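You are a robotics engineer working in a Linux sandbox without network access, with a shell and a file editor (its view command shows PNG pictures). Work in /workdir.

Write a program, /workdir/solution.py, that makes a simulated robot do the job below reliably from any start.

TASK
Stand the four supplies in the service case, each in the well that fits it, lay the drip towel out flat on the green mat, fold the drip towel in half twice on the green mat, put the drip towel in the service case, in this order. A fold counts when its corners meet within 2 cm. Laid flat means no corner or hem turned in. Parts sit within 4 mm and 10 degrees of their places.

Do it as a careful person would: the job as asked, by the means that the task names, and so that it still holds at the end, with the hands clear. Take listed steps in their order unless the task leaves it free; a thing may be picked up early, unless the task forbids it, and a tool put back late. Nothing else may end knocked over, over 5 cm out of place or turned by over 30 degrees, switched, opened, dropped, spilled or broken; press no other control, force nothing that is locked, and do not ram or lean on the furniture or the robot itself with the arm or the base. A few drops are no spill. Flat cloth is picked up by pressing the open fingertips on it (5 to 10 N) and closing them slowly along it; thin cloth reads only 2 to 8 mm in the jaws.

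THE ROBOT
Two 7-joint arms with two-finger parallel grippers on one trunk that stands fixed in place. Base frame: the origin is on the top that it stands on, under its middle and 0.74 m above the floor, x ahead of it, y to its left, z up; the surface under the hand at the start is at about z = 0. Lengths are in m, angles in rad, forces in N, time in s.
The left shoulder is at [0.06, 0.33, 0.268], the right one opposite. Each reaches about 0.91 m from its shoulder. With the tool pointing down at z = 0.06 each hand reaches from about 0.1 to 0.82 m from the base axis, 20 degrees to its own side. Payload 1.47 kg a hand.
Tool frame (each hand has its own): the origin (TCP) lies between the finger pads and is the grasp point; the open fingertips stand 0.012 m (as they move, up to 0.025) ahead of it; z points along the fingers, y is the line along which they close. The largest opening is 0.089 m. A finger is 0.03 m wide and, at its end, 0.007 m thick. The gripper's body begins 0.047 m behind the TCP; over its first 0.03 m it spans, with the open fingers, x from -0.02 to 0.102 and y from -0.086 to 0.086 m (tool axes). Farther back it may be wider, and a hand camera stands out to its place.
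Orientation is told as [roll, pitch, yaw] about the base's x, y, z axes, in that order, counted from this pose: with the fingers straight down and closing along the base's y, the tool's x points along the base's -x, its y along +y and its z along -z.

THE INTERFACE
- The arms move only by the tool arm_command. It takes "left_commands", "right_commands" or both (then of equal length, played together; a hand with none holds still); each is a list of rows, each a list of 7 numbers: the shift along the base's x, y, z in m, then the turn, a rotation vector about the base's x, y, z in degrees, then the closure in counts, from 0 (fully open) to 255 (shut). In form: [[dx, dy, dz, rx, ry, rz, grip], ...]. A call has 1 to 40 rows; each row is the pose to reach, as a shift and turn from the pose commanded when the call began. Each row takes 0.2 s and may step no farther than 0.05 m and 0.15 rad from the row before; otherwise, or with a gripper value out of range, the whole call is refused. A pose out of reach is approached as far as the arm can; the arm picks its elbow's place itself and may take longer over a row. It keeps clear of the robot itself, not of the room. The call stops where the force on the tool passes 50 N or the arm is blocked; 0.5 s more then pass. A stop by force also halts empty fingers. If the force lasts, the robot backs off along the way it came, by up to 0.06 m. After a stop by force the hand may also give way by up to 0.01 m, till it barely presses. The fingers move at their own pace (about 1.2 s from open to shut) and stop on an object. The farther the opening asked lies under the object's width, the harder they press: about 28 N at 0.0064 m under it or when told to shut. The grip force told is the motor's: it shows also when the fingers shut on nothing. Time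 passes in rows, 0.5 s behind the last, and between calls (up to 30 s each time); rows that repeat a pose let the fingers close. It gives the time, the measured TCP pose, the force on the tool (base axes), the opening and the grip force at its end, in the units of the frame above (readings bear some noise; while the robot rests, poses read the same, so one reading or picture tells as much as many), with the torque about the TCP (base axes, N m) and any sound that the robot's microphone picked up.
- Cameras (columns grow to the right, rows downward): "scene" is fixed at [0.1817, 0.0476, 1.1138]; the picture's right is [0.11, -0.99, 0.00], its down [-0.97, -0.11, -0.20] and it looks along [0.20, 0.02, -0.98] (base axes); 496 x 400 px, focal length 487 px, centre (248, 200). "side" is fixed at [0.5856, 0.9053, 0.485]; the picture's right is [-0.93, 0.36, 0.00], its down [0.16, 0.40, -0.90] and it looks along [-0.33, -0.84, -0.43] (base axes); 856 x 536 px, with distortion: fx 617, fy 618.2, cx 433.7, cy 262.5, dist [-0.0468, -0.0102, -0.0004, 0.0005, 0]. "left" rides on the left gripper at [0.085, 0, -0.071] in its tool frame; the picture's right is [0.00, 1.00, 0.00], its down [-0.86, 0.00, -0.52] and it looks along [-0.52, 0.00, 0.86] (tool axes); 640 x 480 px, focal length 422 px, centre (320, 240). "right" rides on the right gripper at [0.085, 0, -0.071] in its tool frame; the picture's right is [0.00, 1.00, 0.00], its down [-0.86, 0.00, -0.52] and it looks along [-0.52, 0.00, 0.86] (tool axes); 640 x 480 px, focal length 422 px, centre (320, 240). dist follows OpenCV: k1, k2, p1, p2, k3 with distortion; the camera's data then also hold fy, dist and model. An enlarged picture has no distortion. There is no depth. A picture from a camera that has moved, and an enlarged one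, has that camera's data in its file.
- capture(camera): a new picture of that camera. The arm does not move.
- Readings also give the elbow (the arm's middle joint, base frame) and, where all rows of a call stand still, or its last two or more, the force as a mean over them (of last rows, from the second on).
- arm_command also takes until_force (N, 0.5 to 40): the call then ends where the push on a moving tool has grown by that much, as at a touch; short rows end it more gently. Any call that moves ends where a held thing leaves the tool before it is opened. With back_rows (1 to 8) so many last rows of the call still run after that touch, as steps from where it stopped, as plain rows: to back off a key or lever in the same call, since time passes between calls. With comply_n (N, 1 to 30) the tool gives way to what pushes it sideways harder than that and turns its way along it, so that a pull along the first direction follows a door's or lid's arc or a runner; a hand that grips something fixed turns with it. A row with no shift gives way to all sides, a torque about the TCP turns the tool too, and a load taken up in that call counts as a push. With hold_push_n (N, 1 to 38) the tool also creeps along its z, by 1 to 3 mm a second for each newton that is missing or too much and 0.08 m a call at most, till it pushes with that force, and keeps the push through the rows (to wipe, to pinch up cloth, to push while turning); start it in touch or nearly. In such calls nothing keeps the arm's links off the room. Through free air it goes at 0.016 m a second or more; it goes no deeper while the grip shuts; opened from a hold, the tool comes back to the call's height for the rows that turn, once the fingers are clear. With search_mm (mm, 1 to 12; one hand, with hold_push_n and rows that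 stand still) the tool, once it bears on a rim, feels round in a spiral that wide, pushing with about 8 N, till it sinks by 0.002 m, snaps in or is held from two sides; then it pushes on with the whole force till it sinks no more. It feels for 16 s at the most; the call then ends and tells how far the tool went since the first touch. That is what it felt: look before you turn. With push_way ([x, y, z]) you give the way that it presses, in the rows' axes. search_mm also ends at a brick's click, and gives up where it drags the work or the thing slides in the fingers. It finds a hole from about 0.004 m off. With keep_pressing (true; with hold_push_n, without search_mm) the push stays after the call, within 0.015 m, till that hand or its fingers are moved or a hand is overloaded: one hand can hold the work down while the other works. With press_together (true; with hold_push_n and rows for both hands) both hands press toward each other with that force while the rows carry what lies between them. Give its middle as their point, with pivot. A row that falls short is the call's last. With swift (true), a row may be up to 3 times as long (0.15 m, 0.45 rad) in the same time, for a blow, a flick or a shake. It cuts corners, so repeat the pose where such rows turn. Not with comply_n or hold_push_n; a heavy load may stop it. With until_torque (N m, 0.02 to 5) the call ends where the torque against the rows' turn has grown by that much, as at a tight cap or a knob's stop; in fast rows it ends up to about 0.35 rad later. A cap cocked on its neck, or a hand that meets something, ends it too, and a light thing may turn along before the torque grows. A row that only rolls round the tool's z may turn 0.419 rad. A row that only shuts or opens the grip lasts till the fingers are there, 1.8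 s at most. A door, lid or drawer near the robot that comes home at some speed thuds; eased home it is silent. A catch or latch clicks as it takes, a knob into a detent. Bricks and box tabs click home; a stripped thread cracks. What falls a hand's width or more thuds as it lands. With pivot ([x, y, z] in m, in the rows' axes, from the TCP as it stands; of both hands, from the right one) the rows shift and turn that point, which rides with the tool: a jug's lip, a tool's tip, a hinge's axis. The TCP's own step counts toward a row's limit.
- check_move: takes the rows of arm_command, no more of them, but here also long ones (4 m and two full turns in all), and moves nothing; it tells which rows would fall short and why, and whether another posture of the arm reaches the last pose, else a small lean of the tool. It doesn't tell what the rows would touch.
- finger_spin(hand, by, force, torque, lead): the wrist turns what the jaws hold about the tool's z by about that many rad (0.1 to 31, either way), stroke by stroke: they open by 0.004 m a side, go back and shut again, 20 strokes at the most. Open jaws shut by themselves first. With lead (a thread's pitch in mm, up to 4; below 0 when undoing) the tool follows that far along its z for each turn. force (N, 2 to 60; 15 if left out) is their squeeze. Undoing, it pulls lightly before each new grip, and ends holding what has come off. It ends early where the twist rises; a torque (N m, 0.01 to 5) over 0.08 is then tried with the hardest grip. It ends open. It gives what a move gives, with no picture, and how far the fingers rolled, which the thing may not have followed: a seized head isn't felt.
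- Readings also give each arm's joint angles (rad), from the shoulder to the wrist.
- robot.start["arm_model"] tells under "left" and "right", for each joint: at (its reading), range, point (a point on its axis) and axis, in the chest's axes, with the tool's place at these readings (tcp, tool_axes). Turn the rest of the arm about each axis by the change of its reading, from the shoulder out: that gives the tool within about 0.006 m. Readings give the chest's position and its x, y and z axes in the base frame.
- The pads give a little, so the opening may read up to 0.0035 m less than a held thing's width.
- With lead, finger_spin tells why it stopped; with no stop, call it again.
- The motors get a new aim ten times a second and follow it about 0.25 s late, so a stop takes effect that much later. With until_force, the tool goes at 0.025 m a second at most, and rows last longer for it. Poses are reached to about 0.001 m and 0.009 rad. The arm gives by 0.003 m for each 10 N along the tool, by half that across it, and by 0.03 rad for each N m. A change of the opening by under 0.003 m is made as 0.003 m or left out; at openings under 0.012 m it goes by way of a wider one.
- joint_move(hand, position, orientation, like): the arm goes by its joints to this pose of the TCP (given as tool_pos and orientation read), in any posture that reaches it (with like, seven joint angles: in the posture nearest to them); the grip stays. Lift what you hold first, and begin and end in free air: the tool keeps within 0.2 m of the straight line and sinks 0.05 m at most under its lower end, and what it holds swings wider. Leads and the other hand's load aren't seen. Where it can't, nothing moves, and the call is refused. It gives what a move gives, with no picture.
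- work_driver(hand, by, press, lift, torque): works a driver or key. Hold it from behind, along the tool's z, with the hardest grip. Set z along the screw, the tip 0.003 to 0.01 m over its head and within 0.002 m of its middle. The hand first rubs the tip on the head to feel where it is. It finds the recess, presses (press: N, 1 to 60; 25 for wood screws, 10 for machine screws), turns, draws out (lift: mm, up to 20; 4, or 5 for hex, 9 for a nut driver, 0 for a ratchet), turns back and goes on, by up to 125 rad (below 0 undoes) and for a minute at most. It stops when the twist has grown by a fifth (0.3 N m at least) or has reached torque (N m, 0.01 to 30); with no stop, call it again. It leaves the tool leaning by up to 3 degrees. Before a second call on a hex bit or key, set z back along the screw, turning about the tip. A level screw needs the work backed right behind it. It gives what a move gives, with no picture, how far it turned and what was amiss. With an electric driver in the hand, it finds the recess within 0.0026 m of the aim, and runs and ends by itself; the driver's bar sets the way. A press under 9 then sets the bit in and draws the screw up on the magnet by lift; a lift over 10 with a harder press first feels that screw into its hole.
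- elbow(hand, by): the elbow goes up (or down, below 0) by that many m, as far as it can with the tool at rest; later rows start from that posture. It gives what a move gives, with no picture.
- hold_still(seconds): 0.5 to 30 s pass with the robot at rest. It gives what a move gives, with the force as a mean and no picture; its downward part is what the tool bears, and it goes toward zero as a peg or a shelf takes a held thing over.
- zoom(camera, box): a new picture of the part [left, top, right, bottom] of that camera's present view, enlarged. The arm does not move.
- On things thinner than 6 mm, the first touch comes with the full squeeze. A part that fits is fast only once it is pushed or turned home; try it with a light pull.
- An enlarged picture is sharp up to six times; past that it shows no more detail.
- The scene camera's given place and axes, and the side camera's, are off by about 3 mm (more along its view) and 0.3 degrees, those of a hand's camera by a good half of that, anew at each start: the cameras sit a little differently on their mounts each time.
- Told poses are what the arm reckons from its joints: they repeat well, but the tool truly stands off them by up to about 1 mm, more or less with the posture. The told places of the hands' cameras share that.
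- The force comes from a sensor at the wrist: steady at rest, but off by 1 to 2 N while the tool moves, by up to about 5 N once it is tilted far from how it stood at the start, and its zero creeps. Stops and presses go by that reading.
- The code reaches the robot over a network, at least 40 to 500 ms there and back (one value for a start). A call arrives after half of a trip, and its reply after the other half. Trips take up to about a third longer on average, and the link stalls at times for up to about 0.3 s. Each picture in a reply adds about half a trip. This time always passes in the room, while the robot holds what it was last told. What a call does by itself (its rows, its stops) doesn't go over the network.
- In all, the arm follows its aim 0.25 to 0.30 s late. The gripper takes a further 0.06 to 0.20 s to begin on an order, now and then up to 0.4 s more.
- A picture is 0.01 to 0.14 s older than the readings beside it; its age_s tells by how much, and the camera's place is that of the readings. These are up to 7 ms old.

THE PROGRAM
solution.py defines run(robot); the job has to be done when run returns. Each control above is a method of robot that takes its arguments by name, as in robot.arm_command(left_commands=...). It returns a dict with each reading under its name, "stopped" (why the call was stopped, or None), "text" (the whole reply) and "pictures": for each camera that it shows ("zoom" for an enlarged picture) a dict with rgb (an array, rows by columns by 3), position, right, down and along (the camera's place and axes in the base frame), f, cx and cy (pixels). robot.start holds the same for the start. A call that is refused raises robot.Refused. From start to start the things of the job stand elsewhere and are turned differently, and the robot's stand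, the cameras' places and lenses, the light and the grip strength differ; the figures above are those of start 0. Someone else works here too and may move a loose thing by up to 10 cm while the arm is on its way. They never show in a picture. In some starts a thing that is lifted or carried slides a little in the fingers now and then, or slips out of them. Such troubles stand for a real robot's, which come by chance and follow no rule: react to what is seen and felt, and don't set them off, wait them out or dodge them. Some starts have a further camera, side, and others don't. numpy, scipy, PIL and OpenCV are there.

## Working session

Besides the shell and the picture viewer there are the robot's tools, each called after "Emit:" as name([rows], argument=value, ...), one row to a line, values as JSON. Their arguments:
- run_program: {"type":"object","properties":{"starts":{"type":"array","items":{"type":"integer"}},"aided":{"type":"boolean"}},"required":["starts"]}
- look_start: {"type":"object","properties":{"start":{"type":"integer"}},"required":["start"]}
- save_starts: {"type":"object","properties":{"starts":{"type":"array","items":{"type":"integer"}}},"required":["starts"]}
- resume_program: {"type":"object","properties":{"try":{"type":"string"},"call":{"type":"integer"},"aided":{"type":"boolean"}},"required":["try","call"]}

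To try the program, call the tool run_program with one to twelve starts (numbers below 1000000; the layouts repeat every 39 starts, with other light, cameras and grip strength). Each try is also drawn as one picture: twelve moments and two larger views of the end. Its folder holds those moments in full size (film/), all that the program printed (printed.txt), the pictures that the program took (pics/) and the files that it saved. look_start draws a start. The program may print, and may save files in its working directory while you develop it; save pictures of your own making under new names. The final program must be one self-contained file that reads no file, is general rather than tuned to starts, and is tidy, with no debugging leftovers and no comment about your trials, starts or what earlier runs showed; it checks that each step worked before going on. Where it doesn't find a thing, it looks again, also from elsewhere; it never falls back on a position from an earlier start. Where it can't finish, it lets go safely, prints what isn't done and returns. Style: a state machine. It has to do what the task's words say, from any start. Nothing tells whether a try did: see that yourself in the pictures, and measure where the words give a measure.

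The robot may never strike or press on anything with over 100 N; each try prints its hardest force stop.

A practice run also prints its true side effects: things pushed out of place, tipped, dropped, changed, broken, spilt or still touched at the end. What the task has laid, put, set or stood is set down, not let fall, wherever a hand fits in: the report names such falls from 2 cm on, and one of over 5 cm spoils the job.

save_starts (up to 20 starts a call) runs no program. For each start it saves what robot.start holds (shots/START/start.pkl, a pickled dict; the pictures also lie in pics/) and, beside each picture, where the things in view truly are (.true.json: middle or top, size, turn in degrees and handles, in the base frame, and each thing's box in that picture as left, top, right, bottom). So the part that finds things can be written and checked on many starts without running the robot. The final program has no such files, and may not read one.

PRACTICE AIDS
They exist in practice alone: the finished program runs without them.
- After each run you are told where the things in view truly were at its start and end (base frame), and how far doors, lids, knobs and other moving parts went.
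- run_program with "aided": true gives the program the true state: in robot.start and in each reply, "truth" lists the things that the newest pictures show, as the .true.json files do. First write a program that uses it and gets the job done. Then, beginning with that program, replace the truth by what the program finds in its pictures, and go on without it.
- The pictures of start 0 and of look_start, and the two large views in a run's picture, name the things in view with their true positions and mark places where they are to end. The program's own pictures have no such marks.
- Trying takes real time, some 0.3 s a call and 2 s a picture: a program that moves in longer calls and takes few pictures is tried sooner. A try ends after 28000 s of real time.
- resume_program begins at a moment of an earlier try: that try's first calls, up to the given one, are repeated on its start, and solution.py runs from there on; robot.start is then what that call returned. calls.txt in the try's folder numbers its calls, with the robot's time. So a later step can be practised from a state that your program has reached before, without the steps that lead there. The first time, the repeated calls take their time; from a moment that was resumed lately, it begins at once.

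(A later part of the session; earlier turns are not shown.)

```bash
cd /workdir; cat src/d_vision.py src/e_models.py
```

```text
# ---------------------------------------------------------------- seeing

MAP_CELL = 0.0015
MAP_CORNER = vec(0.0, -0.8)
MAP_SHAPE = (540, 1000)


class View:
    """One picture with its camera."""

    def __init__(self, picture):
        self.rgb = np.ascontiguousarray(picture["rgb"])
        self.clear = np.ones(self.rgb.shape[:2], np.float32)
        self.eye = np.array(picture["position"], float)
        self.axes = np.array([picture[name] for name in ("right", "down", "along")], float)
        self.focal = float(picture["f"])
        self.centre = vec(picture["cx"], picture["cy"]) - 0.5
        self.edge_maps = {}
        self.hand = None

    def remounted(self, mount):
        """The same picture with the camera shifted and turned in its own axes."""
        view = copy.copy(self)
        view.eye, view.axes = self.eye + mount[:3] @ self.axes, turn(mount[3:]) @ self.axes
        return view

    def project(self, points):
        local = (np.asarray(points) - self.eye) @ self.axes.T
        return self.centre + self.focal * local[..., :2] / np.maximum(local[..., 2:], 1e-3)

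    def on_plane(self, pixels, z):
        flat = (np.asarray(pixels, float) - self.centre) / self.focal
        rays = flat @ self.axes[:2] + self.axes[2]
        return (self.eye + rays * (z - self.eye[2]) / rays[..., 2:])[..., :2]

    def sample(self, image, points):
        pixels = self.project(points).astype(np.float32)
        return cv2.remap(image, pixels[..., 0], pixels[..., 1], cv2.INTER_LINEAR)

    def sees(self, points):
        return self.sample(self.clear, points) > 0.99

    def edge_map(self, sigma):
        """At each pixel the squared slope of the colour, as a vector at twice its angle."""
        if sigma not in self.edge_maps:
            down, right = np.gradient(blur(np.float32(self.rgb), sigma) * sigma ** 0.7, axis=(0, 1))
            self.edge_maps[sigma] = np.dstack([(right ** 2 - down ** 2).mean(2), (2 * right * down).mean(2)])
        return self.edge_maps[sigma]

    def mask_fingers(self, pose, opening):
        self.hand = pose
        for side in (-1, 1):
            block = [(x, side * (opening / 2 + y), z) for x in (-0.02, 0.018)
                     for y, z in ((-0.003, 0.024), (0.012, 0.024), (-0.003, -0.05), (0.04, -0.05))]
            pixels = self.project(pose.place(np.array(block)))
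            cv2.fillConvexPoly(self.clear, cv2.convexHull(pixels.astype(np.int32)), 0)


def blur(image, sigma):
    return cv2.GaussianBlur(image, (0, 0), sigma)


def hue_mask(rgb, hues, saturation, value):
    hsv = cv2.cvtColor(blur(rgb, 0.8), cv2.COLOR_RGB2HSV)
    return cv2.inRange(hsv, (hues[0], saturation, value), (hues[1], 255, 255)).astype(np.float32) / 255


def yellow(rgb):
    return hue_mask(rgb, (17, 36), 95, 50)


def green(rgb):
    return hue_mask(rgb, (50, 100), 45, 35)


def map_points(z):
    i, j = np.indices(MAP_SHAPE)
    return np.dstack([MAP_CORNER[0] + i * MAP_CELL, MAP_CORNER[1] + j * MAP_CELL, np.full(MAP_SHAPE, z)])


def from_map(contour):
    return MAP_CORNER + contour.reshape(-1, 2)[:, ::-1] * MAP_CELL


def disc(radius):
    size = 2 * int(round(radius / MAP_CELL)) + 1
    return cv2.getStructuringElement(cv2.MORPH_ELLIPSE, (size, size))


def largest_blob(mask):
    count, labels, stats, _ = cv2.connectedComponentsWithStats(mask.astype(np.uint8))
    if count < 2:
        return np.zeros(mask.shape, np.uint8)
    return (labels == 1 + np.argmax(stats[1:, cv2.CC_STAT_AREA])).astype(np.uint8)


def colour_map(views, colour, z):
    """Cells that every view which sees them shows in the colour, and the cells seen."""
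    points = map_points(z)
    seen, other = np.zeros(MAP_SHAPE, bool), np.zeros(MAP_SHAPE, bool)
    for view in views:
        visible = view.sees(points)
        seen |= visible
        other |= visible & (view.sample(colour(view.rgb), points) < 0.5)
    return seen & ~other, seen


class Square(NamedTuple):
    """A rectangle on the table: `angle` is that of its first side."""
    centre: np.ndarray
    angle: float
    size: np.ndarray

    @classmethod
    def around(cls, points):
        centre, size, degrees = cv2.minAreaRect(np.float32(points * 1000))
        angle = wrap(np.radians(degrees), np.pi / 2)
        if abs(wrap(angle - np.radians(degrees), np.pi)) > 1:
            size = size[::-1]
        return cls(np.array(centre) / 1000, angle, np.array(size) / 1000)

    def place(self, ahead, left):
        return self.centre + ahead * along(self.angle) + left * perp(along(self.angle))

    def local(self, points):
        return (points - self.centre) @ np.array([along(self.angle), perp(along(self.angle))]).T

    def corners(self):
        a, b = self.size / 2
        return np.array([self.place(*c) for c in ((a, b), (-a, b), (-a, -b), (a, -b))])

    def beyond(self, points):
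        """How far the points lie outside; below zero inside."""
        return (np.abs(self.local(points)) - self.size / 2).max(-1)

    def wall_balls(self, height):
        """Balls that stand for walls of this height round the rectangle."""
        inner = Square(self.centre, self.angle, self.size - 0.02).corners()
        spots = [a + s * (b - a) for a, b in zip(inner, np.roll(inner, 1, 0))
                 for s in np.linspace(0, 1, int(norm(b - a) / 0.02), endpoint=False)]
        return np.array([[*spot, height - 0.015, 0.015] for spot in spots])


def find_box(patch, size):
    """The rectangle of this size that the patch fills best and overflows least, with its score."""
    shrink, best = 2, (-1.0, None)
    small = cv2.resize(patch.astype(np.float32), None, fx=1 / shrink, fy=1 / shrink,
                       interpolation=cv2.INTER_AREA)
    offsets = np.moveaxis(np.mgrid[-36:37, -36:37], 0, -1) * shrink * MAP_CELL
    for angle in np.radians(np.arange(-90, 90, 10)):
        beyond = (np.abs(Square(vec(0, 0), angle, size).local(offsets)) - size / 2).max(-1)
        inside, ring = beyond < -0.002, (beyond > 0.005) & (beyond < 0.02)
        scores = cv2.filter2D(small, -1, np.float32(inside / inside.sum() - ring / ring.sum()),
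                              borderType=cv2.BORDER_CONSTANT)
        cell = np.unravel_index(np.argmax(scores), scores.shape)
        if scores[cell] > best[0]:
            best = scores[cell], Square(MAP_CORNER + (shrink * np.array(cell) + 0.5) * MAP_CELL, angle, size)
    return best


def find_mat(views):
    patch = cv2.morphologyEx(np.uint8(colour_map(views, green, 0.0)[0]), cv2.MORPH_CLOSE, disc(0.004))
    patch = largest_blob(cv2.morphologyEx(patch, cv2.MORPH_OPEN, disc(0.006)))
    if patch.sum() * MAP_CELL ** 2 < 0.03:
        raise Setback("the mat is not in view")
    return Square.around(from_map(cv2.findNonZero(patch)))


class Relief:
    """Heights of the towel, from matching the grain of its weave in two views."""
    CELL = 0.001
    LEVELS = np.r_[-0.002:0.016:0.001, 0.016:0.06:0.0015]
    UNKNOWN = 0.02

    def __init__(self, views, mat, rim):
        both = np.vstack([mat.corners(), rim])
        self.origin = both.min(0) - 0.03
        x, y = np.float32(np.mgrid[[slice(a, b, self.CELL) for a, b in zip(self.origin, both.max(0) + 0.03)]])
        ground = np.dstack([x, y, 0 * x])
        grains = [self.grain(view, ground, yellow) for view in views]
        shift = self.register(*(blur(self.grain(view, ground, green), 1) for view in views))
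        grains[1] = cv2.warpAffine(grains[1], shift, x.shape[::-1], flags=cv2.INTER_LINEAR | cv2.WARP_INVERSE_MAP)
        (top, left), (bottom, right) = np.int32((np.array([rim.min(0) - 0.02, rim.max(0) + 0.02]) - self.origin) / self.CELL)
        x, y = x[top:bottom, left:right], y[top:bottom, left:right]
        scores = np.array([self.match(*(self.lifted(view, grain, x, y, z) for view, grain in zip(views, grains)))
                           for z in self.LEVELS])
        levels = self.LEVELS[:, None, None]
        weights = np.exp(25 * (scores - scores.max(0))) * (np.abs(levels - self.LEVELS[scores.argmax(0)]) < 0.0031)
        self.heights = np.where(scores.max(0) > 0.27, (weights * levels).sum(0) / weights.sum(0), self.UNKNOWN)
        self.corner = vec(x[1, 1], y[1, 1])

    @staticmethod
    def grain(view, ground, colour):
        """The fine pattern of what has this colour, as if it lay on the table."""
        mask = cv2.erode(np.float32((view.sample(colour(view.rgb), ground) > 0.5) & view.sees(ground)), np.ones((5, 5)))
        light = np.log(view.sample(np.float32(view.rgb), ground)[..., :2].sum(2) + 10) * mask
        fine, coarse = (blur(light, sigma) / (blur(mask, sigma) + 1e-4) for sigma in (0.9, 3.5))
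        detail = (fine - coarse) * mask
        return np.tanh(detail / (2.25 * np.median(np.abs(detail[mask > 0])) + 1e-6)) if mask.any() else detail

    @staticmethod
    def register(first, second):
        """The small affine shift that lays two pictures of the mat's grid on each other."""
        scores = cv2.matchTemplate(second, first[8:-8, 8:-8], cv2.TM_CCORR)
        row, column = np.array(np.unravel_index(scores.argmax(), scores.shape)) - 8
        shift = np.float32([[1, 0, column], [0, 1, row]])
        try:
            return cv2.findTransformECC(first, second, shift.copy(), cv2.MOTION_AFFINE, (3, 20, 1e-3), None, 3)[1]
        except cv2.error:
            return shift

    def lifted(self, view, grain, x, y, z):
        spread = z / (view.eye[2] - z)
        rows, columns = ((c + (c - eye) * spread - origin) / self.CELL for c, eye, origin in zip((x, y), view.eye, self.origin))
        return cv2.remap(grain, np.float32(columns), np.float32(rows), cv2.INTER_LINEAR)

    @staticmethod
    def match(a, b):
        ab, aa, bb = (blur(cv2.resize(product, None, fx=1 / 3, fy=1 / 3, interpolation=cv2.INTER_AREA), 2)
                      for product in (a * b, a * a, b * b))
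        return ab / (np.sqrt(aa * bb) + 0.03)

    def __call__(self, points):
        cells = np.moveaxis((points - self.corner) / (3 * self.CELL), -1, 0)
        return ndimage.map_coordinates(self.heights, cells, order=1, cval=self.UNKNOWN)


class Corner(NamedTuple):
    """A point of an outline, with the straight hems that leave it forward and backward."""
    index: int
    point: np.ndarray
    angle: float
    ways: tuple
    lengths: tuple

    def inward(self):
        return unit(self.ways[0] + self.ways[1])

    def skew(self):
        return abs(self.angle - np.pi / 2)


class Outline:
    """The towel's rim seen from above, anticlockwise, with a point every SPACING."""
    SPACING = 0.002

    def __init__(self, blob):
        contours = cv2.findContours(blob, cv2.RETR_EXTERNAL, cv2.CHAIN_APPROX_NONE)[0]
        rim = ndimage.gaussian_filter1d(from_map(max(contours, key=len)), 1.2, axis=0, mode="wrap")
        if cv2.contourArea(np.float32(rim), oriented=True) < 0:
            rim = rim[::-1]
        rim = np.vstack([rim, rim[:1]])
        run = np.r_[0, np.cumsum(np.linalg.norm(np.diff(rim, axis=0), axis=1))]
        steps = np.arange(0, run[-1], self.SPACING)
        self.points = np.column_stack([np.interp(steps, run, rim[:, k]) for k in (0, 1)])
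        self.area = float(cv2.contourArea(np.float32(self.points)))
        self.centre = MAP_CORNER + np.array(ndimage.center_of_mass(blob)) * MAP_CELL
        self.box = Square.around(self.points)
        self.corners = self.find_corners()

    def stretch(self, index, sense, start, end):
        """The points from `start` to `end` along the rim from a point, forward or backward."""
        steps = np.arange(round(start / self.SPACING), round(end / self.SPACING) + 1)
        return self.points[(index + sense * steps) % len(self.points)]

    def hem(self, index, sense, bends):
        """Direction of the rim as it leaves a point, and how far it runs on without a bend."""
        near = self.stretch(index, sense, 0.008, 0.04)
        way = np.linalg.svd(near - near.mean(0))[2][0]
        ahead = bends[(index + sense * np.arange(12, 170)) % len(bends)]
        sharp = np.flatnonzero(np.abs(ahead) > np.radians(28))
        length = self.SPACING * (12 + (sharp[0] if len(sharp) else len(ahead))) + 0.008
        return way * np.sign(way @ (near[-1] - near[0])), length

    def bends(self, span):
        steps = round(span / self.SPACING)
        before = self.points - np.roll(self.points, steps, 0)
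        after = np.roll(self.points, -steps, 0) - self.points
        return wrap(np.arctan2(after[:, 1], after[:, 0]) - np.arctan2(before[:, 1], before[:, 0]))

    def find_corners(self):
        wide, tight = self.bends(0.026), self.bends(0.016)
        peaks = (wide == ndimage.maximum_filter1d(wide, 19, mode="wrap")) & (wide > np.radians(45))
        corners = []
        for index in np.flatnonzero(peaks):
            ways, lengths = zip(*(self.hem(index, sense, tight) for sense in (1, -1)))
            angle = np.arccos(np.clip(ways[0] @ ways[1], -1, 1))
            corners.append(Corner(index, self.points[index], angle, ways, lengths))
        return corners

    def between(self, first, second):
        """The rim from one corner forward to the other."""
        return self.stretch(first.index, 1, 0, (second.index - first.index) % len(self.points) * self.SPACING)



# ---------------------------------------------------------------- fitting rigid things to pictures

def ring(size, z, centre=(0.0, 0.0)):
    """Corner points of a level circle of one size, or a level rectangle of two."""
    if np.isscalar(size):
        flat = size / 2 * np.array([along(angle) for angle in np.arange(32) * np.pi / 16])
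    else:
        flat = Square(vec(0, 0), 0.0, np.array(size)).corners()
    return np.column_stack([flat + centre, np.full(len(flat), z)])


def dots(starts, ends):
    """Points about 2 mm apart on the segments, with their directions and their segments' numbers."""
    counts = np.ceil(np.linalg.norm(ends - starts, axis=1) / 0.0028).astype(int)
    owners = np.repeat(np.arange(len(starts)), counts)
    shares = np.concatenate([(np.arange(count) + 0.5) / count for count in counts])
    return starts[owners] + shares[:, None] * (ends - starts)[owners], (ends - starts)[owners], owners


class Solid:
    """The convex body that some rings of points span."""

    def __init__(self, *rings):
        hull = ConvexHull(np.vstack(rings))
        self.normals, self.offsets = hull.equations[:, :3], hull.equations[:, 3]
        edges = np.array([(face, other, *np.delete(hull.simplices[face], k))
                          for face, others in enumerate(hull.neighbors) for k, other in enumerate(others)
                          if face < other and self.normals[face] @ self.normals[other] < 0.9999])
        self.spots, self.ways, owners = dots(hull.points[edges[:, 2]], hull.points[edges[:, 3]])
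        self.faces = edges[owners, :2]
        self.sharp = self.normals[self.faces].prod(1).sum(1) < 0.9

    def heights(self, points):
        return points @ self.normals.T + self.offsets

    def edges(self, eye):
        first, second = (self.heights(eye) > 0)[self.faces].T
        shown = (first != second) | (first & second & self.sharp)
        return self.spots[shown], self.ways[shown]

    def hides(self, eye, points, margin):
        start, end = self.heights(points) - margin, self.heights(eye) - margin
        crossing = start / (start - end + 1e-12)
        return np.where(end < start, crossing, 0).max(1).clip(0) < np.where(end > start, crossing, 1).min(1)


class Model:
    """A rigid thing in its own axes: its solids, and closed lines that show on it."""

    def __init__(self, solids, lines=()):
        self.solids = solids
        self.marks = [dots(line, np.roll(line, 1, 0))[:2] for line in lines]

    def edges(self, eye):
        spots, ways = map(np.vstack, zip(*[solid.edges(eye) for solid in self.solids], *self.marks))
        shown = ~self.hides(eye, spots, -0.0002)
        return spots[shown], ways[shown]

    def hides(self, eye, points, margin):
        return np.any([np.zeros(len(points))] + [solid.hides(eye, points, margin) for solid in self.solids], 0)

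    def distance(self, points):
        return min(solid.heights(points).max(1).min() for solid in self.solids)


class Thing(NamedTuple):
    """A model in its place, and how well the pictures bear that out."""
    model: Model
    pose: Pose
    score: float = 0.0

    def distance(self, points):
        return self.model.distance(self.pose.local(points))

    def balls(self, radius):
        spots = np.vstack([solid.spots[::12] for solid in self.model.solids])
        return np.column_stack([self.pose.place(spots), np.full(len(spots), radius)])

    def hides(self, eye, points, margin):
        return self.model.hides(self.pose.local(eye), self.pose.local(points), margin)

    def sight(self, view, others):
        """The points of its edges that the view should show, and twice the angle of the slope there."""
        spots, ways = self.model.edges(self.pose.local(view.eye))
        spots, ways = self.pose.place(spots), ways @ self.pose.R.T
        shown = view.sees(spots[None])[0]
        for other in others:
            shown &= ~other.hides(view.eye, spots, 0.001)
        run = view.project(spots + 0.01 * ways) - view.project(spots)
        return spots[shown], 2 * np.arctan2(run[shown, 0], -run[shown, 1])

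    def match(self, sights, trials, sigma):
        """For each trial shift and turn, the mean strength of the pictures' edges under its own."""
        total, count, turns = 0.0, 8, turn(trials[:, 3:]).transpose(0, 2, 1)
        for view, spots, angles in sights:
            slopes = view.sample(view.edge_map(sigma), self.pose.p + trials[:, None, :3] + (spots - self.pose.p) @ turns)
            strength = np.sqrt(np.clip(slopes[..., 0] * np.cos(angles) + slopes[..., 1] * np.sin(angles), 0, None))
            total, count = total + (strength / (strength + 7)).sum(1), count + len(spots)
        return total / count + np.zeros(len(trials))

    def fitted(self, views, moves, others=()):
        """The thing where it matches the pictures best; each move is a shift and turn that it may take either way."""
        sights = [(view, *self.sight(view, others)) for view in views]
        sights = [sight for sight in sights if len(sight[1])]
        random, moves = np.random.default_rng(0), np.array(moves)
        trials = np.vstack([np.zeros(len(moves)), random.uniform(-1, 1, (300 * len(moves), len(moves)))])
        for step in range(14):
            scores = self.match(sights, trials @ moves, 1.8 if step < 3 else 0.9) - 0.01 * (trials ** 2).sum(1)
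            best = trials[np.argsort(-scores)[:12]]
            a, b, c = best[random.integers(12, size=(3, 70))]
            trials = np.vstack([best, a + 0.7 * (b - c) + random.normal(0, 0.15 * 0.75 ** step, a.shape)])
        move = best[0] @ moves
        return Thing(self.model, Pose(self.pose.p + move[:3], turn(move[3:]) @ self.pose.R), scores.max())


def slides(shift, spin=0.0):
    """The moves of a thing that stays on its floor."""
    return [move for move in np.diag([shift, shift, 0, 0, 0, spin]) if move.any()]


def best_of(things):
    return max(things, key=lambda thing: thing.score, default=Thing(None, None))


# ---------------------------------------------------------------- calibrating the hand cameras

FINGER_OUTLINE = np.array([(14.8, 51.7, -1), (14.8, 51.7, 11), (14.8, 44.3, 11), (-14.8, 44.3, 11), (-14.8, 44.3, -20)])
OPEN_FINGERS = Model([], [np.vstack([FINGER_OUTLINE, FINGER_OUTLINE[-2:0:-1]]) * (1, side, 1) / 1000 for side in (1, -1)])
FINGER_MARKS = np.array([(0, 0.046, 0.005), (0, -0.046, 0.005)])


def finger_pixels(view):
    """Where the picture of a hand camera shows the marks on the open fingers."""
    bare, axes = copy.copy(view), view.hand.R.T
    bare.clear = np.ones_like(view.clear)
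    moves = [np.r_[0.007 * axis, 0, 0, 0] for axis in axes] + [np.r_[0, 0, 0, 0.012 * axes[2]]]
    return view.project(Thing(OPEN_FINGERS, view.hand).fitted([bare], moves).pose.place(FINGER_MARKS))


def mat_edge_pixels(view, mat):
    """Pixels at which the green of the mat gives way to the bare table."""
    corners, steps, pixels = mat.corners(), np.linspace(-0.012, 0.012, 49), []
    for a, b in zip(corners, np.roll(corners, 1, 0)):
        stations = a + np.linspace(0.05, 0.95, 40)[:, None] * (b - a)
        outward = unit((a + b) / 2 - mat.centre)
        points = np.dstack([stations[:, None] + steps[:, None] * outward, np.zeros((40, 49))])
        red = view.sample(np.float32(view.rgb[..., 0]), points)
        inside, outside = np.median(red[:, :10], axis=1), np.median(red[:, -10:], axis=1)
        good = view.sees(points).all(1) & (outside > inside + 25)
        good &= view.sample(green(view.rgb), points[:, :10]).mean(1) > 0.7
        good &= view.sample(1 - hue_mask(view.rgb, (0, 180), 70, 0), points[:, -10:]).min(1) > 0.9
        for line, profile, low, high in zip(points[good], red[good], inside[good], outside[good]):
            k = np.argmax(profile > (low + high) / 2)
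            share = ((low + high) / 2 - profile[k - 1]) / (profile[k] - profile[k - 1] + 1e-6)
            pixels.append(view.project(line[k - 1] + share * (line[k] - line[k - 1])))
    return np.reshape(pixels, (-1, 2))


def calibrate(looks, mat):
    """The hand cameras' mounting errors and the mat, from each hand's looks at its edges and at the fingers."""
    edges = [(k, view, mat_edge_pixels(view, mat)) for k, hand in enumerate(HANDS) for view in looks[hand]]
    fingers = [(k, view, finger_pixels(view)) for k, hand in enumerate(HANDS) for view in looks[hand]]

    def misfit(x):
        square, mounts = Square(x[:2], x[2], x[3:5]), x[5:].reshape(2, 6)
        gaps = [square.beyond(view.remounted(mounts[k]).on_plane(pixels, 0.0)) / 0.003 for k, view, pixels in edges]
        gaps += [(view.remounted(mounts[k]).project(view.hand.place(FINGER_MARKS)) - pixels).ravel() / 0.5
                 for k, view, pixels in fingers]
        return np.concatenate(gaps + [x[5:] / 0.003])

    x = least_squares(misfit, np.r_[mat.centre, mat.angle, mat.size, np.zeros(12)], loss="soft_l1", x_scale=0.001).x
    dbg('calib', x, [len(e[2]) for e in edges], np.round(misfit(x)[-36:-12], 1))
    return dict(zip(HANDS, x[5:].reshape(2, 6))), Square(x[:2], x[2], x[3:5])
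```

```bash
cd /workdir; cat src/f_supplies.py
```

```text
# ---------------------------------------------------------------- the case and the supplies

FLOOR = 0.004                     # height of the floors of the supply tray, the case and its wells
RIM = 0.02                        # height of the wells' rims
CASE_SIZE = vec(0.204, 0.256)
CASE_MIDDLE = vec(0.0, 0.1006)    # the case's own axes begin at the row of wells, and x runs along it
COMPARTMENT_MIDDLE = vec(0.0, 0.1246)
COMPARTMENT_SIZE = vec(0.196, 0.199)
ROUND = 12                        # turns at which a round thing may be taken
GREEN, PURPLE, RED = ((-1, 1, 0), (0, 1, -1)), ((1, -1, 0), (0, -1, 1)), ((1, -2, 1), (1, 0, -1))


def block(size, low, high, centre=(0.0, 0.0)):
    return Solid(ring(size, low, centre), ring(size, high, centre))


def flask(width, shoulder, neck, top):
    return Model([Solid(ring(width, 0), ring(width, shoulder), ring(0.0163, neck)), block(0.0161, neck, top)])


class Supply(NamedTuple):
    name: str
    model: Model
    width: float                  # between the fingers
    symmetry: int                 # the number of turns about its axis in which it looks the same
    tint: tuple                   # weights of red, green and blue; its colour makes both sums high
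    spot: tuple                   # size and height of the coloured part
    least_score: float            # its edges match at least this well where it truly is
    grip: float                   # height of the fingertips over its foot
    well_size: object
    well_x: float

    def turns(self):
        return np.arange(self.symmetry) * 2 * np.pi / self.symmetry

    def slides(self, shift, spin):
        return slides(shift, spin * (self.symmetry != ROUND))

    def well(self, case):
        return case.times(upright(vec(self.well_x, 0, FLOOR), 0.0))

    def grasp(self, pitch):
        """The tool's pose in the supply's axes; with a pitch above zero the hand camera rises over it."""
        return tool(vec(0, 0, self.grip + 0.025 * np.cos(pitch) + 0.015 * abs(np.sin(pitch))), 0.0, (pitch, 0.0))


SUPPLIES = (
    Supply("power bridge", Model([block((0.052, 0.012), 0, 0.029)]),
           0.012, 2, GREEN, (0.0017, 0.04), 0.42, 0.018, (0.0541, 0.0143), 0.0638),
    Supply("test strip tub", Model([block((0.0235, 0.0235), 0, 0.047), block((0.0245, 0.0245), 0.047, 0.055)]),
           0.025, 4, PURPLE, (0.005, 0.029), 0.32, 0.029, (0.0262, 0.0262), 0.011),
    Supply("dye dropper", flask(0.021, 0.043, 0.049, 0.063),
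           0.021, ROUND, RED, (0.006, 0.032), 0.41, 0.029, 0.0229, -0.0297),
    Supply("inhibitor bottle", flask(0.028, 0.048, 0.0555, 0.07),
           0.028, ROUND, GREEN, (0.008, 0.044), 0.4, 0.029, 0.0298, -0.0726))
WALLS = Model([block((0.004, CASE_SIZE[1]), 0, 0.03, CASE_MIDDLE + (x, 0)) for x in (-0.1, 0.1)]
              + [block((CASE_SIZE[0], 0.004), 0, 0.03, CASE_MIDDLE + (0, y)) for y in (-0.126, 0.126)])
CASE = Model(WALLS.solids + [block((0.196, 0.0485), 0, RIM, (0, 0.0008))])
WELLS = Model([], [ring(supply.well_size, RIM, (supply.well_x, 0)) for supply in SUPPLIES])


def footprint(pose, middle, size):
    return Square(pose.place(at(middle, 0))[:2], heading(pose.R[:, 0]), size)


def case_guesses(view):
    """Poses at which the picture shows a dark box with a lighter strip full of dark holes."""
    cell, points = 2 * MAP_CELL, map_points(RIM)[::2, ::2]
    light = view.sample(blur(np.log(np.float32(view.rgb).mean(2) + 40), 1), points)
    light = np.where(view.sees(points), light, np.median(light[view.sees(points)]))
    offsets, found = np.moveaxis(np.mgrid[-60:61, -60:61], 0, -1) * cell, []
    for angle in np.radians(np.arange(0, 360, 4)):
        local = Square(vec(0, 0), angle, CASE_SIZE).local(offsets) + CASE_MIDDLE
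        outside = Square(CASE_MIDDLE, 0.0, CASE_SIZE).beyond(local)
        holes = np.any([Square(vec(supply.well_x, 0), 0.0, supply.well_size * vec(0.7, 0.7)).beyond(local) < 0
                        for supply in SUPPLIES], 0)
        strip = (outside < -0.004) & (local[..., 1] < 0.023) & ~holes
        parts = ((outside > 0.004) & (outside < 0.018), 1), ((outside < 0) & (local[..., 1] > 0.03), -1), (strip, 1), (holes, -1)
        scores = cv2.filter2D(light, -1, np.float32(sum(sign * part / part.sum() for part, sign in parts)))
        centre = points[np.unravel_index(scores.argmax(), scores.shape)][:2]
        found.append((scores.max(), angle, Square(centre, angle, CASE_SIZE).place(*-CASE_MIDDLE)))
    return [upright(at(origin, 0), angle) for _, angle, origin in sorted(found, key=lambda f: -f[0])[:4]]


def fit_case(view, pose, shift, spin, others=()):
    return Thing(WELLS, pose).fitted([view], slides(shift, spin), [Thing(WALLS, pose), *others])


def colour_spots(view, supply, others):
    """Points at which the picture shows spots of the supply's colour, the clearest first."""
    size, height = supply.spot
    sigma = size * view.focal / view.eye[2]
    tint = blur((np.log(np.float32(view.rgb) + 30) @ np.float32(supply.tint).T).min(2), sigma).clip(-0.05)
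    spots = (tint - cv2.morphologyEx(tint, cv2.MORPH_OPEN, np.ones((int(6 * sigma),) * 2))) * view.clear
    rows, columns = np.nonzero((spots == ndimage.maximum_filter(spots, 21)) & (spots > 0.07))
    order = np.argsort(-spots[rows, columns])
    points = [at(point, height) for point in view.on_plane(np.column_stack([columns, rows])[order], height)]
    return [point for point in points if not any(other.hides(view.eye, point[None], 0.003)[0] for other in others)]


def find_supply(view, supply, last, others):
    """The supply where it was last seen, or else at a spot of its colour; it has no score if it is at neither."""
    if last:
        found = last.fitted([view], supply.slides(0.004, 0.05), others)
        if found.score > supply.least_score:
            return found
    yaws = [0.0] if supply.symmetry == ROUND else np.arange(0, 2 * np.pi / supply.symmetry, 0.3)
    for spot in colour_spots(view, supply, [other for other in others if other.model is not CASE])[:4]:
        found = best_of(Thing(supply.model, upright(at(spot, FLOOR), yaw)).fitted([view], supply.slides(0.013, 0.2), others)
                        for yaw in yaws).fitted([view], supply.slides(0.008, 0.05), others)
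        if found.score > supply.least_score:
            return found
    return best_of([])


def hand_points(opening):
    """Points on the fingers, the gripper's body and its camera, in the tool's axes."""
    fingers = [(x, side * (opening / 2 + y), z) for x in (-0.015, 0, 0.015) for side in (-1, 1)
               for z, thickness in ((0.024, 0.007), (0.01, 0.009), (-0.005, 0.012), (-0.02, 0.02), (-0.035, 0.03))
               for y in (0, thickness)]
    body = [(x, y, -0.047) for x in (-0.02, 0.02) for y in np.linspace(-0.06, 0.06, 7)]
    return np.array(fingers + body + [(x, y, -0.047) for x in np.linspace(0.06, 0.105, 4) for y in (-0.02, 0, 0.02)])


# ---------------------------------------------------------------- standing the supplies

PITCHES = (0.0, 0.25, -0.2, 0.5, 0.75, -0.45)
APPROACH_ROOM = 0.016             # the jaws open this much wider than a supply to come down round it
RELEASE_ROOM = 0.008
CARRY_LOW, CARRY_HIGH = 0.038, 0.083      # a supply is lifted this far to clear the case, or the other supplies
ABOVE = 0.13


class SupplyWork:
    """Finds the case and the supplies, and stands them in their wells with the left hand."""

    def __init__(self, body):
        self.body = body
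        self.case = None
        self.things = {}

    def others(self, supply):
        return [Thing(CASE, self.case)] + [thing for name, thing in self.things.items() if name != supply.name]

    def lookouts(self, mat):
        """Pictures of the table to the left of the mat, from one place after another."""
        for ahead, left, height in ((0.03, 0.37, 0.46), (0.13, 0.33, 0.36), (-0.04, 0.33, 0.38),
                                    (0.08, 0.22, 0.38), (0.08, 0.5, 0.38)):
            aim = mat.place(ahead, left)
            eye = at(aim + vec(max(0.0, 0.4 - aim[0]), -0.04), height)
            self.body.go_to("left", [camera_pose(eye, at(aim, 0), vec(x, y)) for y in (-1, 1) for x in (0, -0.5, 0.5)])
            if self.body.opening("left") < 0.085:
                self.body.grip(["left"], 0)
            yield self.body.picture("left")

    def find_case(self, view):
        found = fit_case(view, self.case, 0.004, 0.03, self.things.values()) if self.case else best_of([])
        if found.score < 0.5:
            found = best_of(fit_case(view, guess, 0.008, 0.06, self.things.values()) for guess in case_guesses(view))
        dbg('case', found.pose.p, round(heading(found.pose.R[:, 0]), 3), round(found.score, 2))
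        return found.pose if found.score > 0.45 else None

    def survey(self, mat):
        """Looks till it has seen the case and all supplies, or has looked everywhere."""
        case, things = None, {}
        for view in self.lookouts(mat):
            case = case or self.find_case(view)
            for supply in SUPPLIES[::-1]:
                if case and supply.name not in things:
                    found = find_supply(view, supply, self.things.get(supply.name), [Thing(CASE, case), *things.values()])
                    dbg('found', supply.name, found)
                    if found.score:
                        things[supply.name] = found
            if len(things) == len(SUPPLIES):
                break
        if not case:
            raise Setback("the service case is not in view")
        self.case, self.things = case, things

    def obstacles(self):
        """Balls that stand for the case and for the supplies."""
        return {"case": footprint(self.case, CASE_MIDDLE, CASE_SIZE).wall_balls(0.03),
                **{name: thing.balls(0.003) for name, thing in self.things.items()}}

    def in_well(self, supply):
        thing = self.things.get(supply.name)
        return bool(thing) and norm(thing.pose.p - supply.well(self.case).p) < 0.004

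    def clearance(self, supply, poses, points):
        cloud = np.vstack([pose.place(points) for pose in poses])
        return min(other.distance(cloud) for other in self.others(supply))

    def transfer_path(self, supply, grasp, pick, place):
        """Waypoints from over the supply to over its well; it is carried as low as it can be."""
        load = np.vstack([hand_points(supply.width), grasp.local(supply.model.solids[0].spots)])
        low = subdivide({"left": [pick.raised(CARRY_LOW), place.raised(CARRY_LOW)]}, 0.008, 0.1)["left"]
        lift = CARRY_LOW if self.clearance(supply, low, load) > 0.007 else CARRY_HIGH
        return [pick.raised(ABOVE), pick.raised(0.07), pick, pick.raised(lift), place.raised(lift),
                place.raised(CARRY_LOW), place, place.raised(0.065), place.raised(ABOVE).toward(pick.raised(ABOVE), 0.5)]

    def tool_poses(self, supply, pose, grasp, room):
        """The tool poses that hold the supply at this pose with the hand clear of other things, the easiest first."""
        arm, found = self.body.arms["left"], []
        for turned in supply.turns():
            held = pose.spun(turned).times(grasp)
            if self.clearance(supply, [held, held.raised(0.02)], hand_points(supply.width + room)) > 0.001:
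                q = arm.postures(held, self.body.joints("left"))
                if len(q):
                    found.append((np.percentile(arm.strain(q, arm.balls(q)), 15), held))
        return sorted((option for option in found if option[0] < UNFIT), key=lambda option: option[0])

    def transfers(self, supply):
        """Plans by which to move the supply to its well, with their grasps."""
        standing, options = self.things[supply.name].pose, []
        for pitch in PITCHES:
            places = self.tool_poses(supply, supply.well(self.case), supply.grasp(pitch), RELEASE_ROOM)
            options += [(strain + 1.5 * pitch ** 2 - 0.1 * pitch, pitch, place) for strain, place in places[:2]]
            if options and min(option[0] for option in options) < 0.1:
                break
        for _, pitch, place in sorted(options, key=lambda option: option[0]):
            grasp = supply.grasp(pitch)
            picks = sorted(self.tool_poses(supply, standing, grasp, APPROACH_ROOM + 0.004),
                           key=lambda option: option[0] + norm(rotvec_between(option[1].R, place.R)))
            paths = [self.transfer_path(supply, grasp, pick, place) for _, pick in picks[:3]]
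            if paths:
                dbg('transfer option', pitch)
                yield self.body.plan({"left": paths}, bias=0.1), grasp
        yield NO_PLAN, None

    def in_hand(self, view, supply, grasp, slid=False):
        """The supply as the hand camera sees it between the fingers."""
        hand = self.body.pose("left")
        moves = slides(0.004) + slid * [np.r_[0.008 * UP, 0, 0, 0], np.r_[0, 0, 0, 0.2 * hand.R[:, 1]]]
        return Thing(supply.model, hand.times(grasp.inverse())).fitted([view], moves, self.others(supply))

    def pick(self, supply, plan, grasp):
        """Takes the supply after a last look at it; returns the grasp as it came out."""
        body, path = self.body, plan.paths["left"]
        body.grips["left"] = closure(supply.width + APPROACH_ROOM)
        body.run({"left": [path[1]]}, 0.02)
        seen = Thing(supply.model, path[2].times(grasp.inverse()))
        seen = seen.fitted([body.picture("left")], supply.slides(0.007, 0.08), self.others(supply))
        dbg('close look', supply.name, seen)
        if seen.score < supply.least_score:
            raise Setback(f"the {supply.name} is no longer there")
        pick = seen.pose.times(grasp)
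        if body.move({"left": [pick.raised(0.055), pick]}, 0.01, until_force=5.0):
            raise Setback(f"the hand met something on its way to the {supply.name}")
        body.grip(["left"], SHUT)
        if not -0.005 < body.opening("left") - supply.width < 0.003:
            raise Setback(f"the {supply.name} is not squarely in the fingers")
        held = self.in_hand(body.picture("left"), supply, grasp)
        dbg('held', supply.name, held, grasp)
        return held.pose.inverse().times(body.pose("left"))

    def aim(self, supply, grasp):
        """Sees the held supply and its well in one picture; returns the tool pose that seats it."""
        hand, view = self.body.pose("left"), self.body.picture("left")
        held = self.in_hand(view, supply, grasp)
        slid = self.in_hand(view, supply, grasp, slid=True)
        dbg('aim', supply.name, held, slid, grasp)
        if slid.score > held.score + 0.04:
            held = slid
        case = fit_case(view, self.case, 0.005, 0.015, [held, *self.others(supply)[1:]])
        dbg('aim case', case, self.case)
        if case.score < 0.4:
            raise Setback("the service case is no longer there")
        goal = min((supply.well(case.pose).spun(turned) for turned in supply.turns()),
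                   key=lambda pose: norm(rotvec_between(pose.R, held.pose.R)))
        return goal.times(held.pose.inverse().times(hand))

    def seat(self, goal):
        """Lowers the held supply into its well, feeling for it if it meets the rim; tells if it is down."""
        body = self.body
        body.run({"left": [goal.raised(RIM - FLOOR + 0.006)]}, 0.01)
        body.move({"left": [goal.raised(-0.006)]}, 0.0022, until_force=4.0)
        dbg('lowered', round(body.pose("left").p[2] - goal.p[2], 4))
        if body.pose("left").p[2] > goal.p[2] + 0.004:
            body.grip(["left"], SHUT, SHUT, hold_push_n=9.0, search_mm=4.0, push_way=[0, 0, -1])
            dbg('searched', body.pose("left").p - goal.p)
        return body.pose("left").p[2] < goal.p[2] + 0.006

    def release(self, supply, way_out):
        self.body.grip(["left"], closure(supply.width + RELEASE_ROOM))
        self.body.run({"left": [self.body.pose("left").raised(0.045)]}, 0.015)
        self.body.run({"left": way_out})

    def deliver(self, supply, grasp, path):
        body = self.body
        body.run({"left": [body.pose("left").at_height(path[3].p[2])]}, 0.02)
        body.run({"left": path[4:6]}, 0.025)
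        for _ in range(3):
            if self.seat(self.aim(supply, grasp)):
                self.things[supply.name] = Thing(supply.model, body.pose("left").times(grasp.inverse()))
                return self.release(supply, path[-2:])
            body.run({"left": [body.pose("left").at_height(path[5].p[2])]}, 0.015)
        raise Setback(f"the {supply.name} does not go into its well")

    def put_back(self, supply, pick):
        body, height = self.body, pick.p[2] + CARRY_HIGH
        body.move({"left": [body.pose("left").at_height(height), pick.at_height(height), pick.raised(0.012)]}, 0.025)
        body.move({"left": [pick.raised(-0.008)]}, 0.003, until_force=4.0)
        self.release(supply, [pick.raised(ABOVE)])

    def stand(self, supply):
        """Moves one supply to its well; if it does not go in, it goes back to where it stood."""
        body = self.body
        plan, grasp = handiest(self.transfers(supply), 1.5)
        body.enter(plan)
        grasp, pick = self.pick(supply, plan, grasp), body.pose("left")
        try:
            self.deliver(supply, grasp, plan.paths["left"])
        except Setback:
            if body.opening("left") > supply.width - 0.005 and body.grips["left"] == SHUT:
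                self.put_back(supply, pick)
            raise
```

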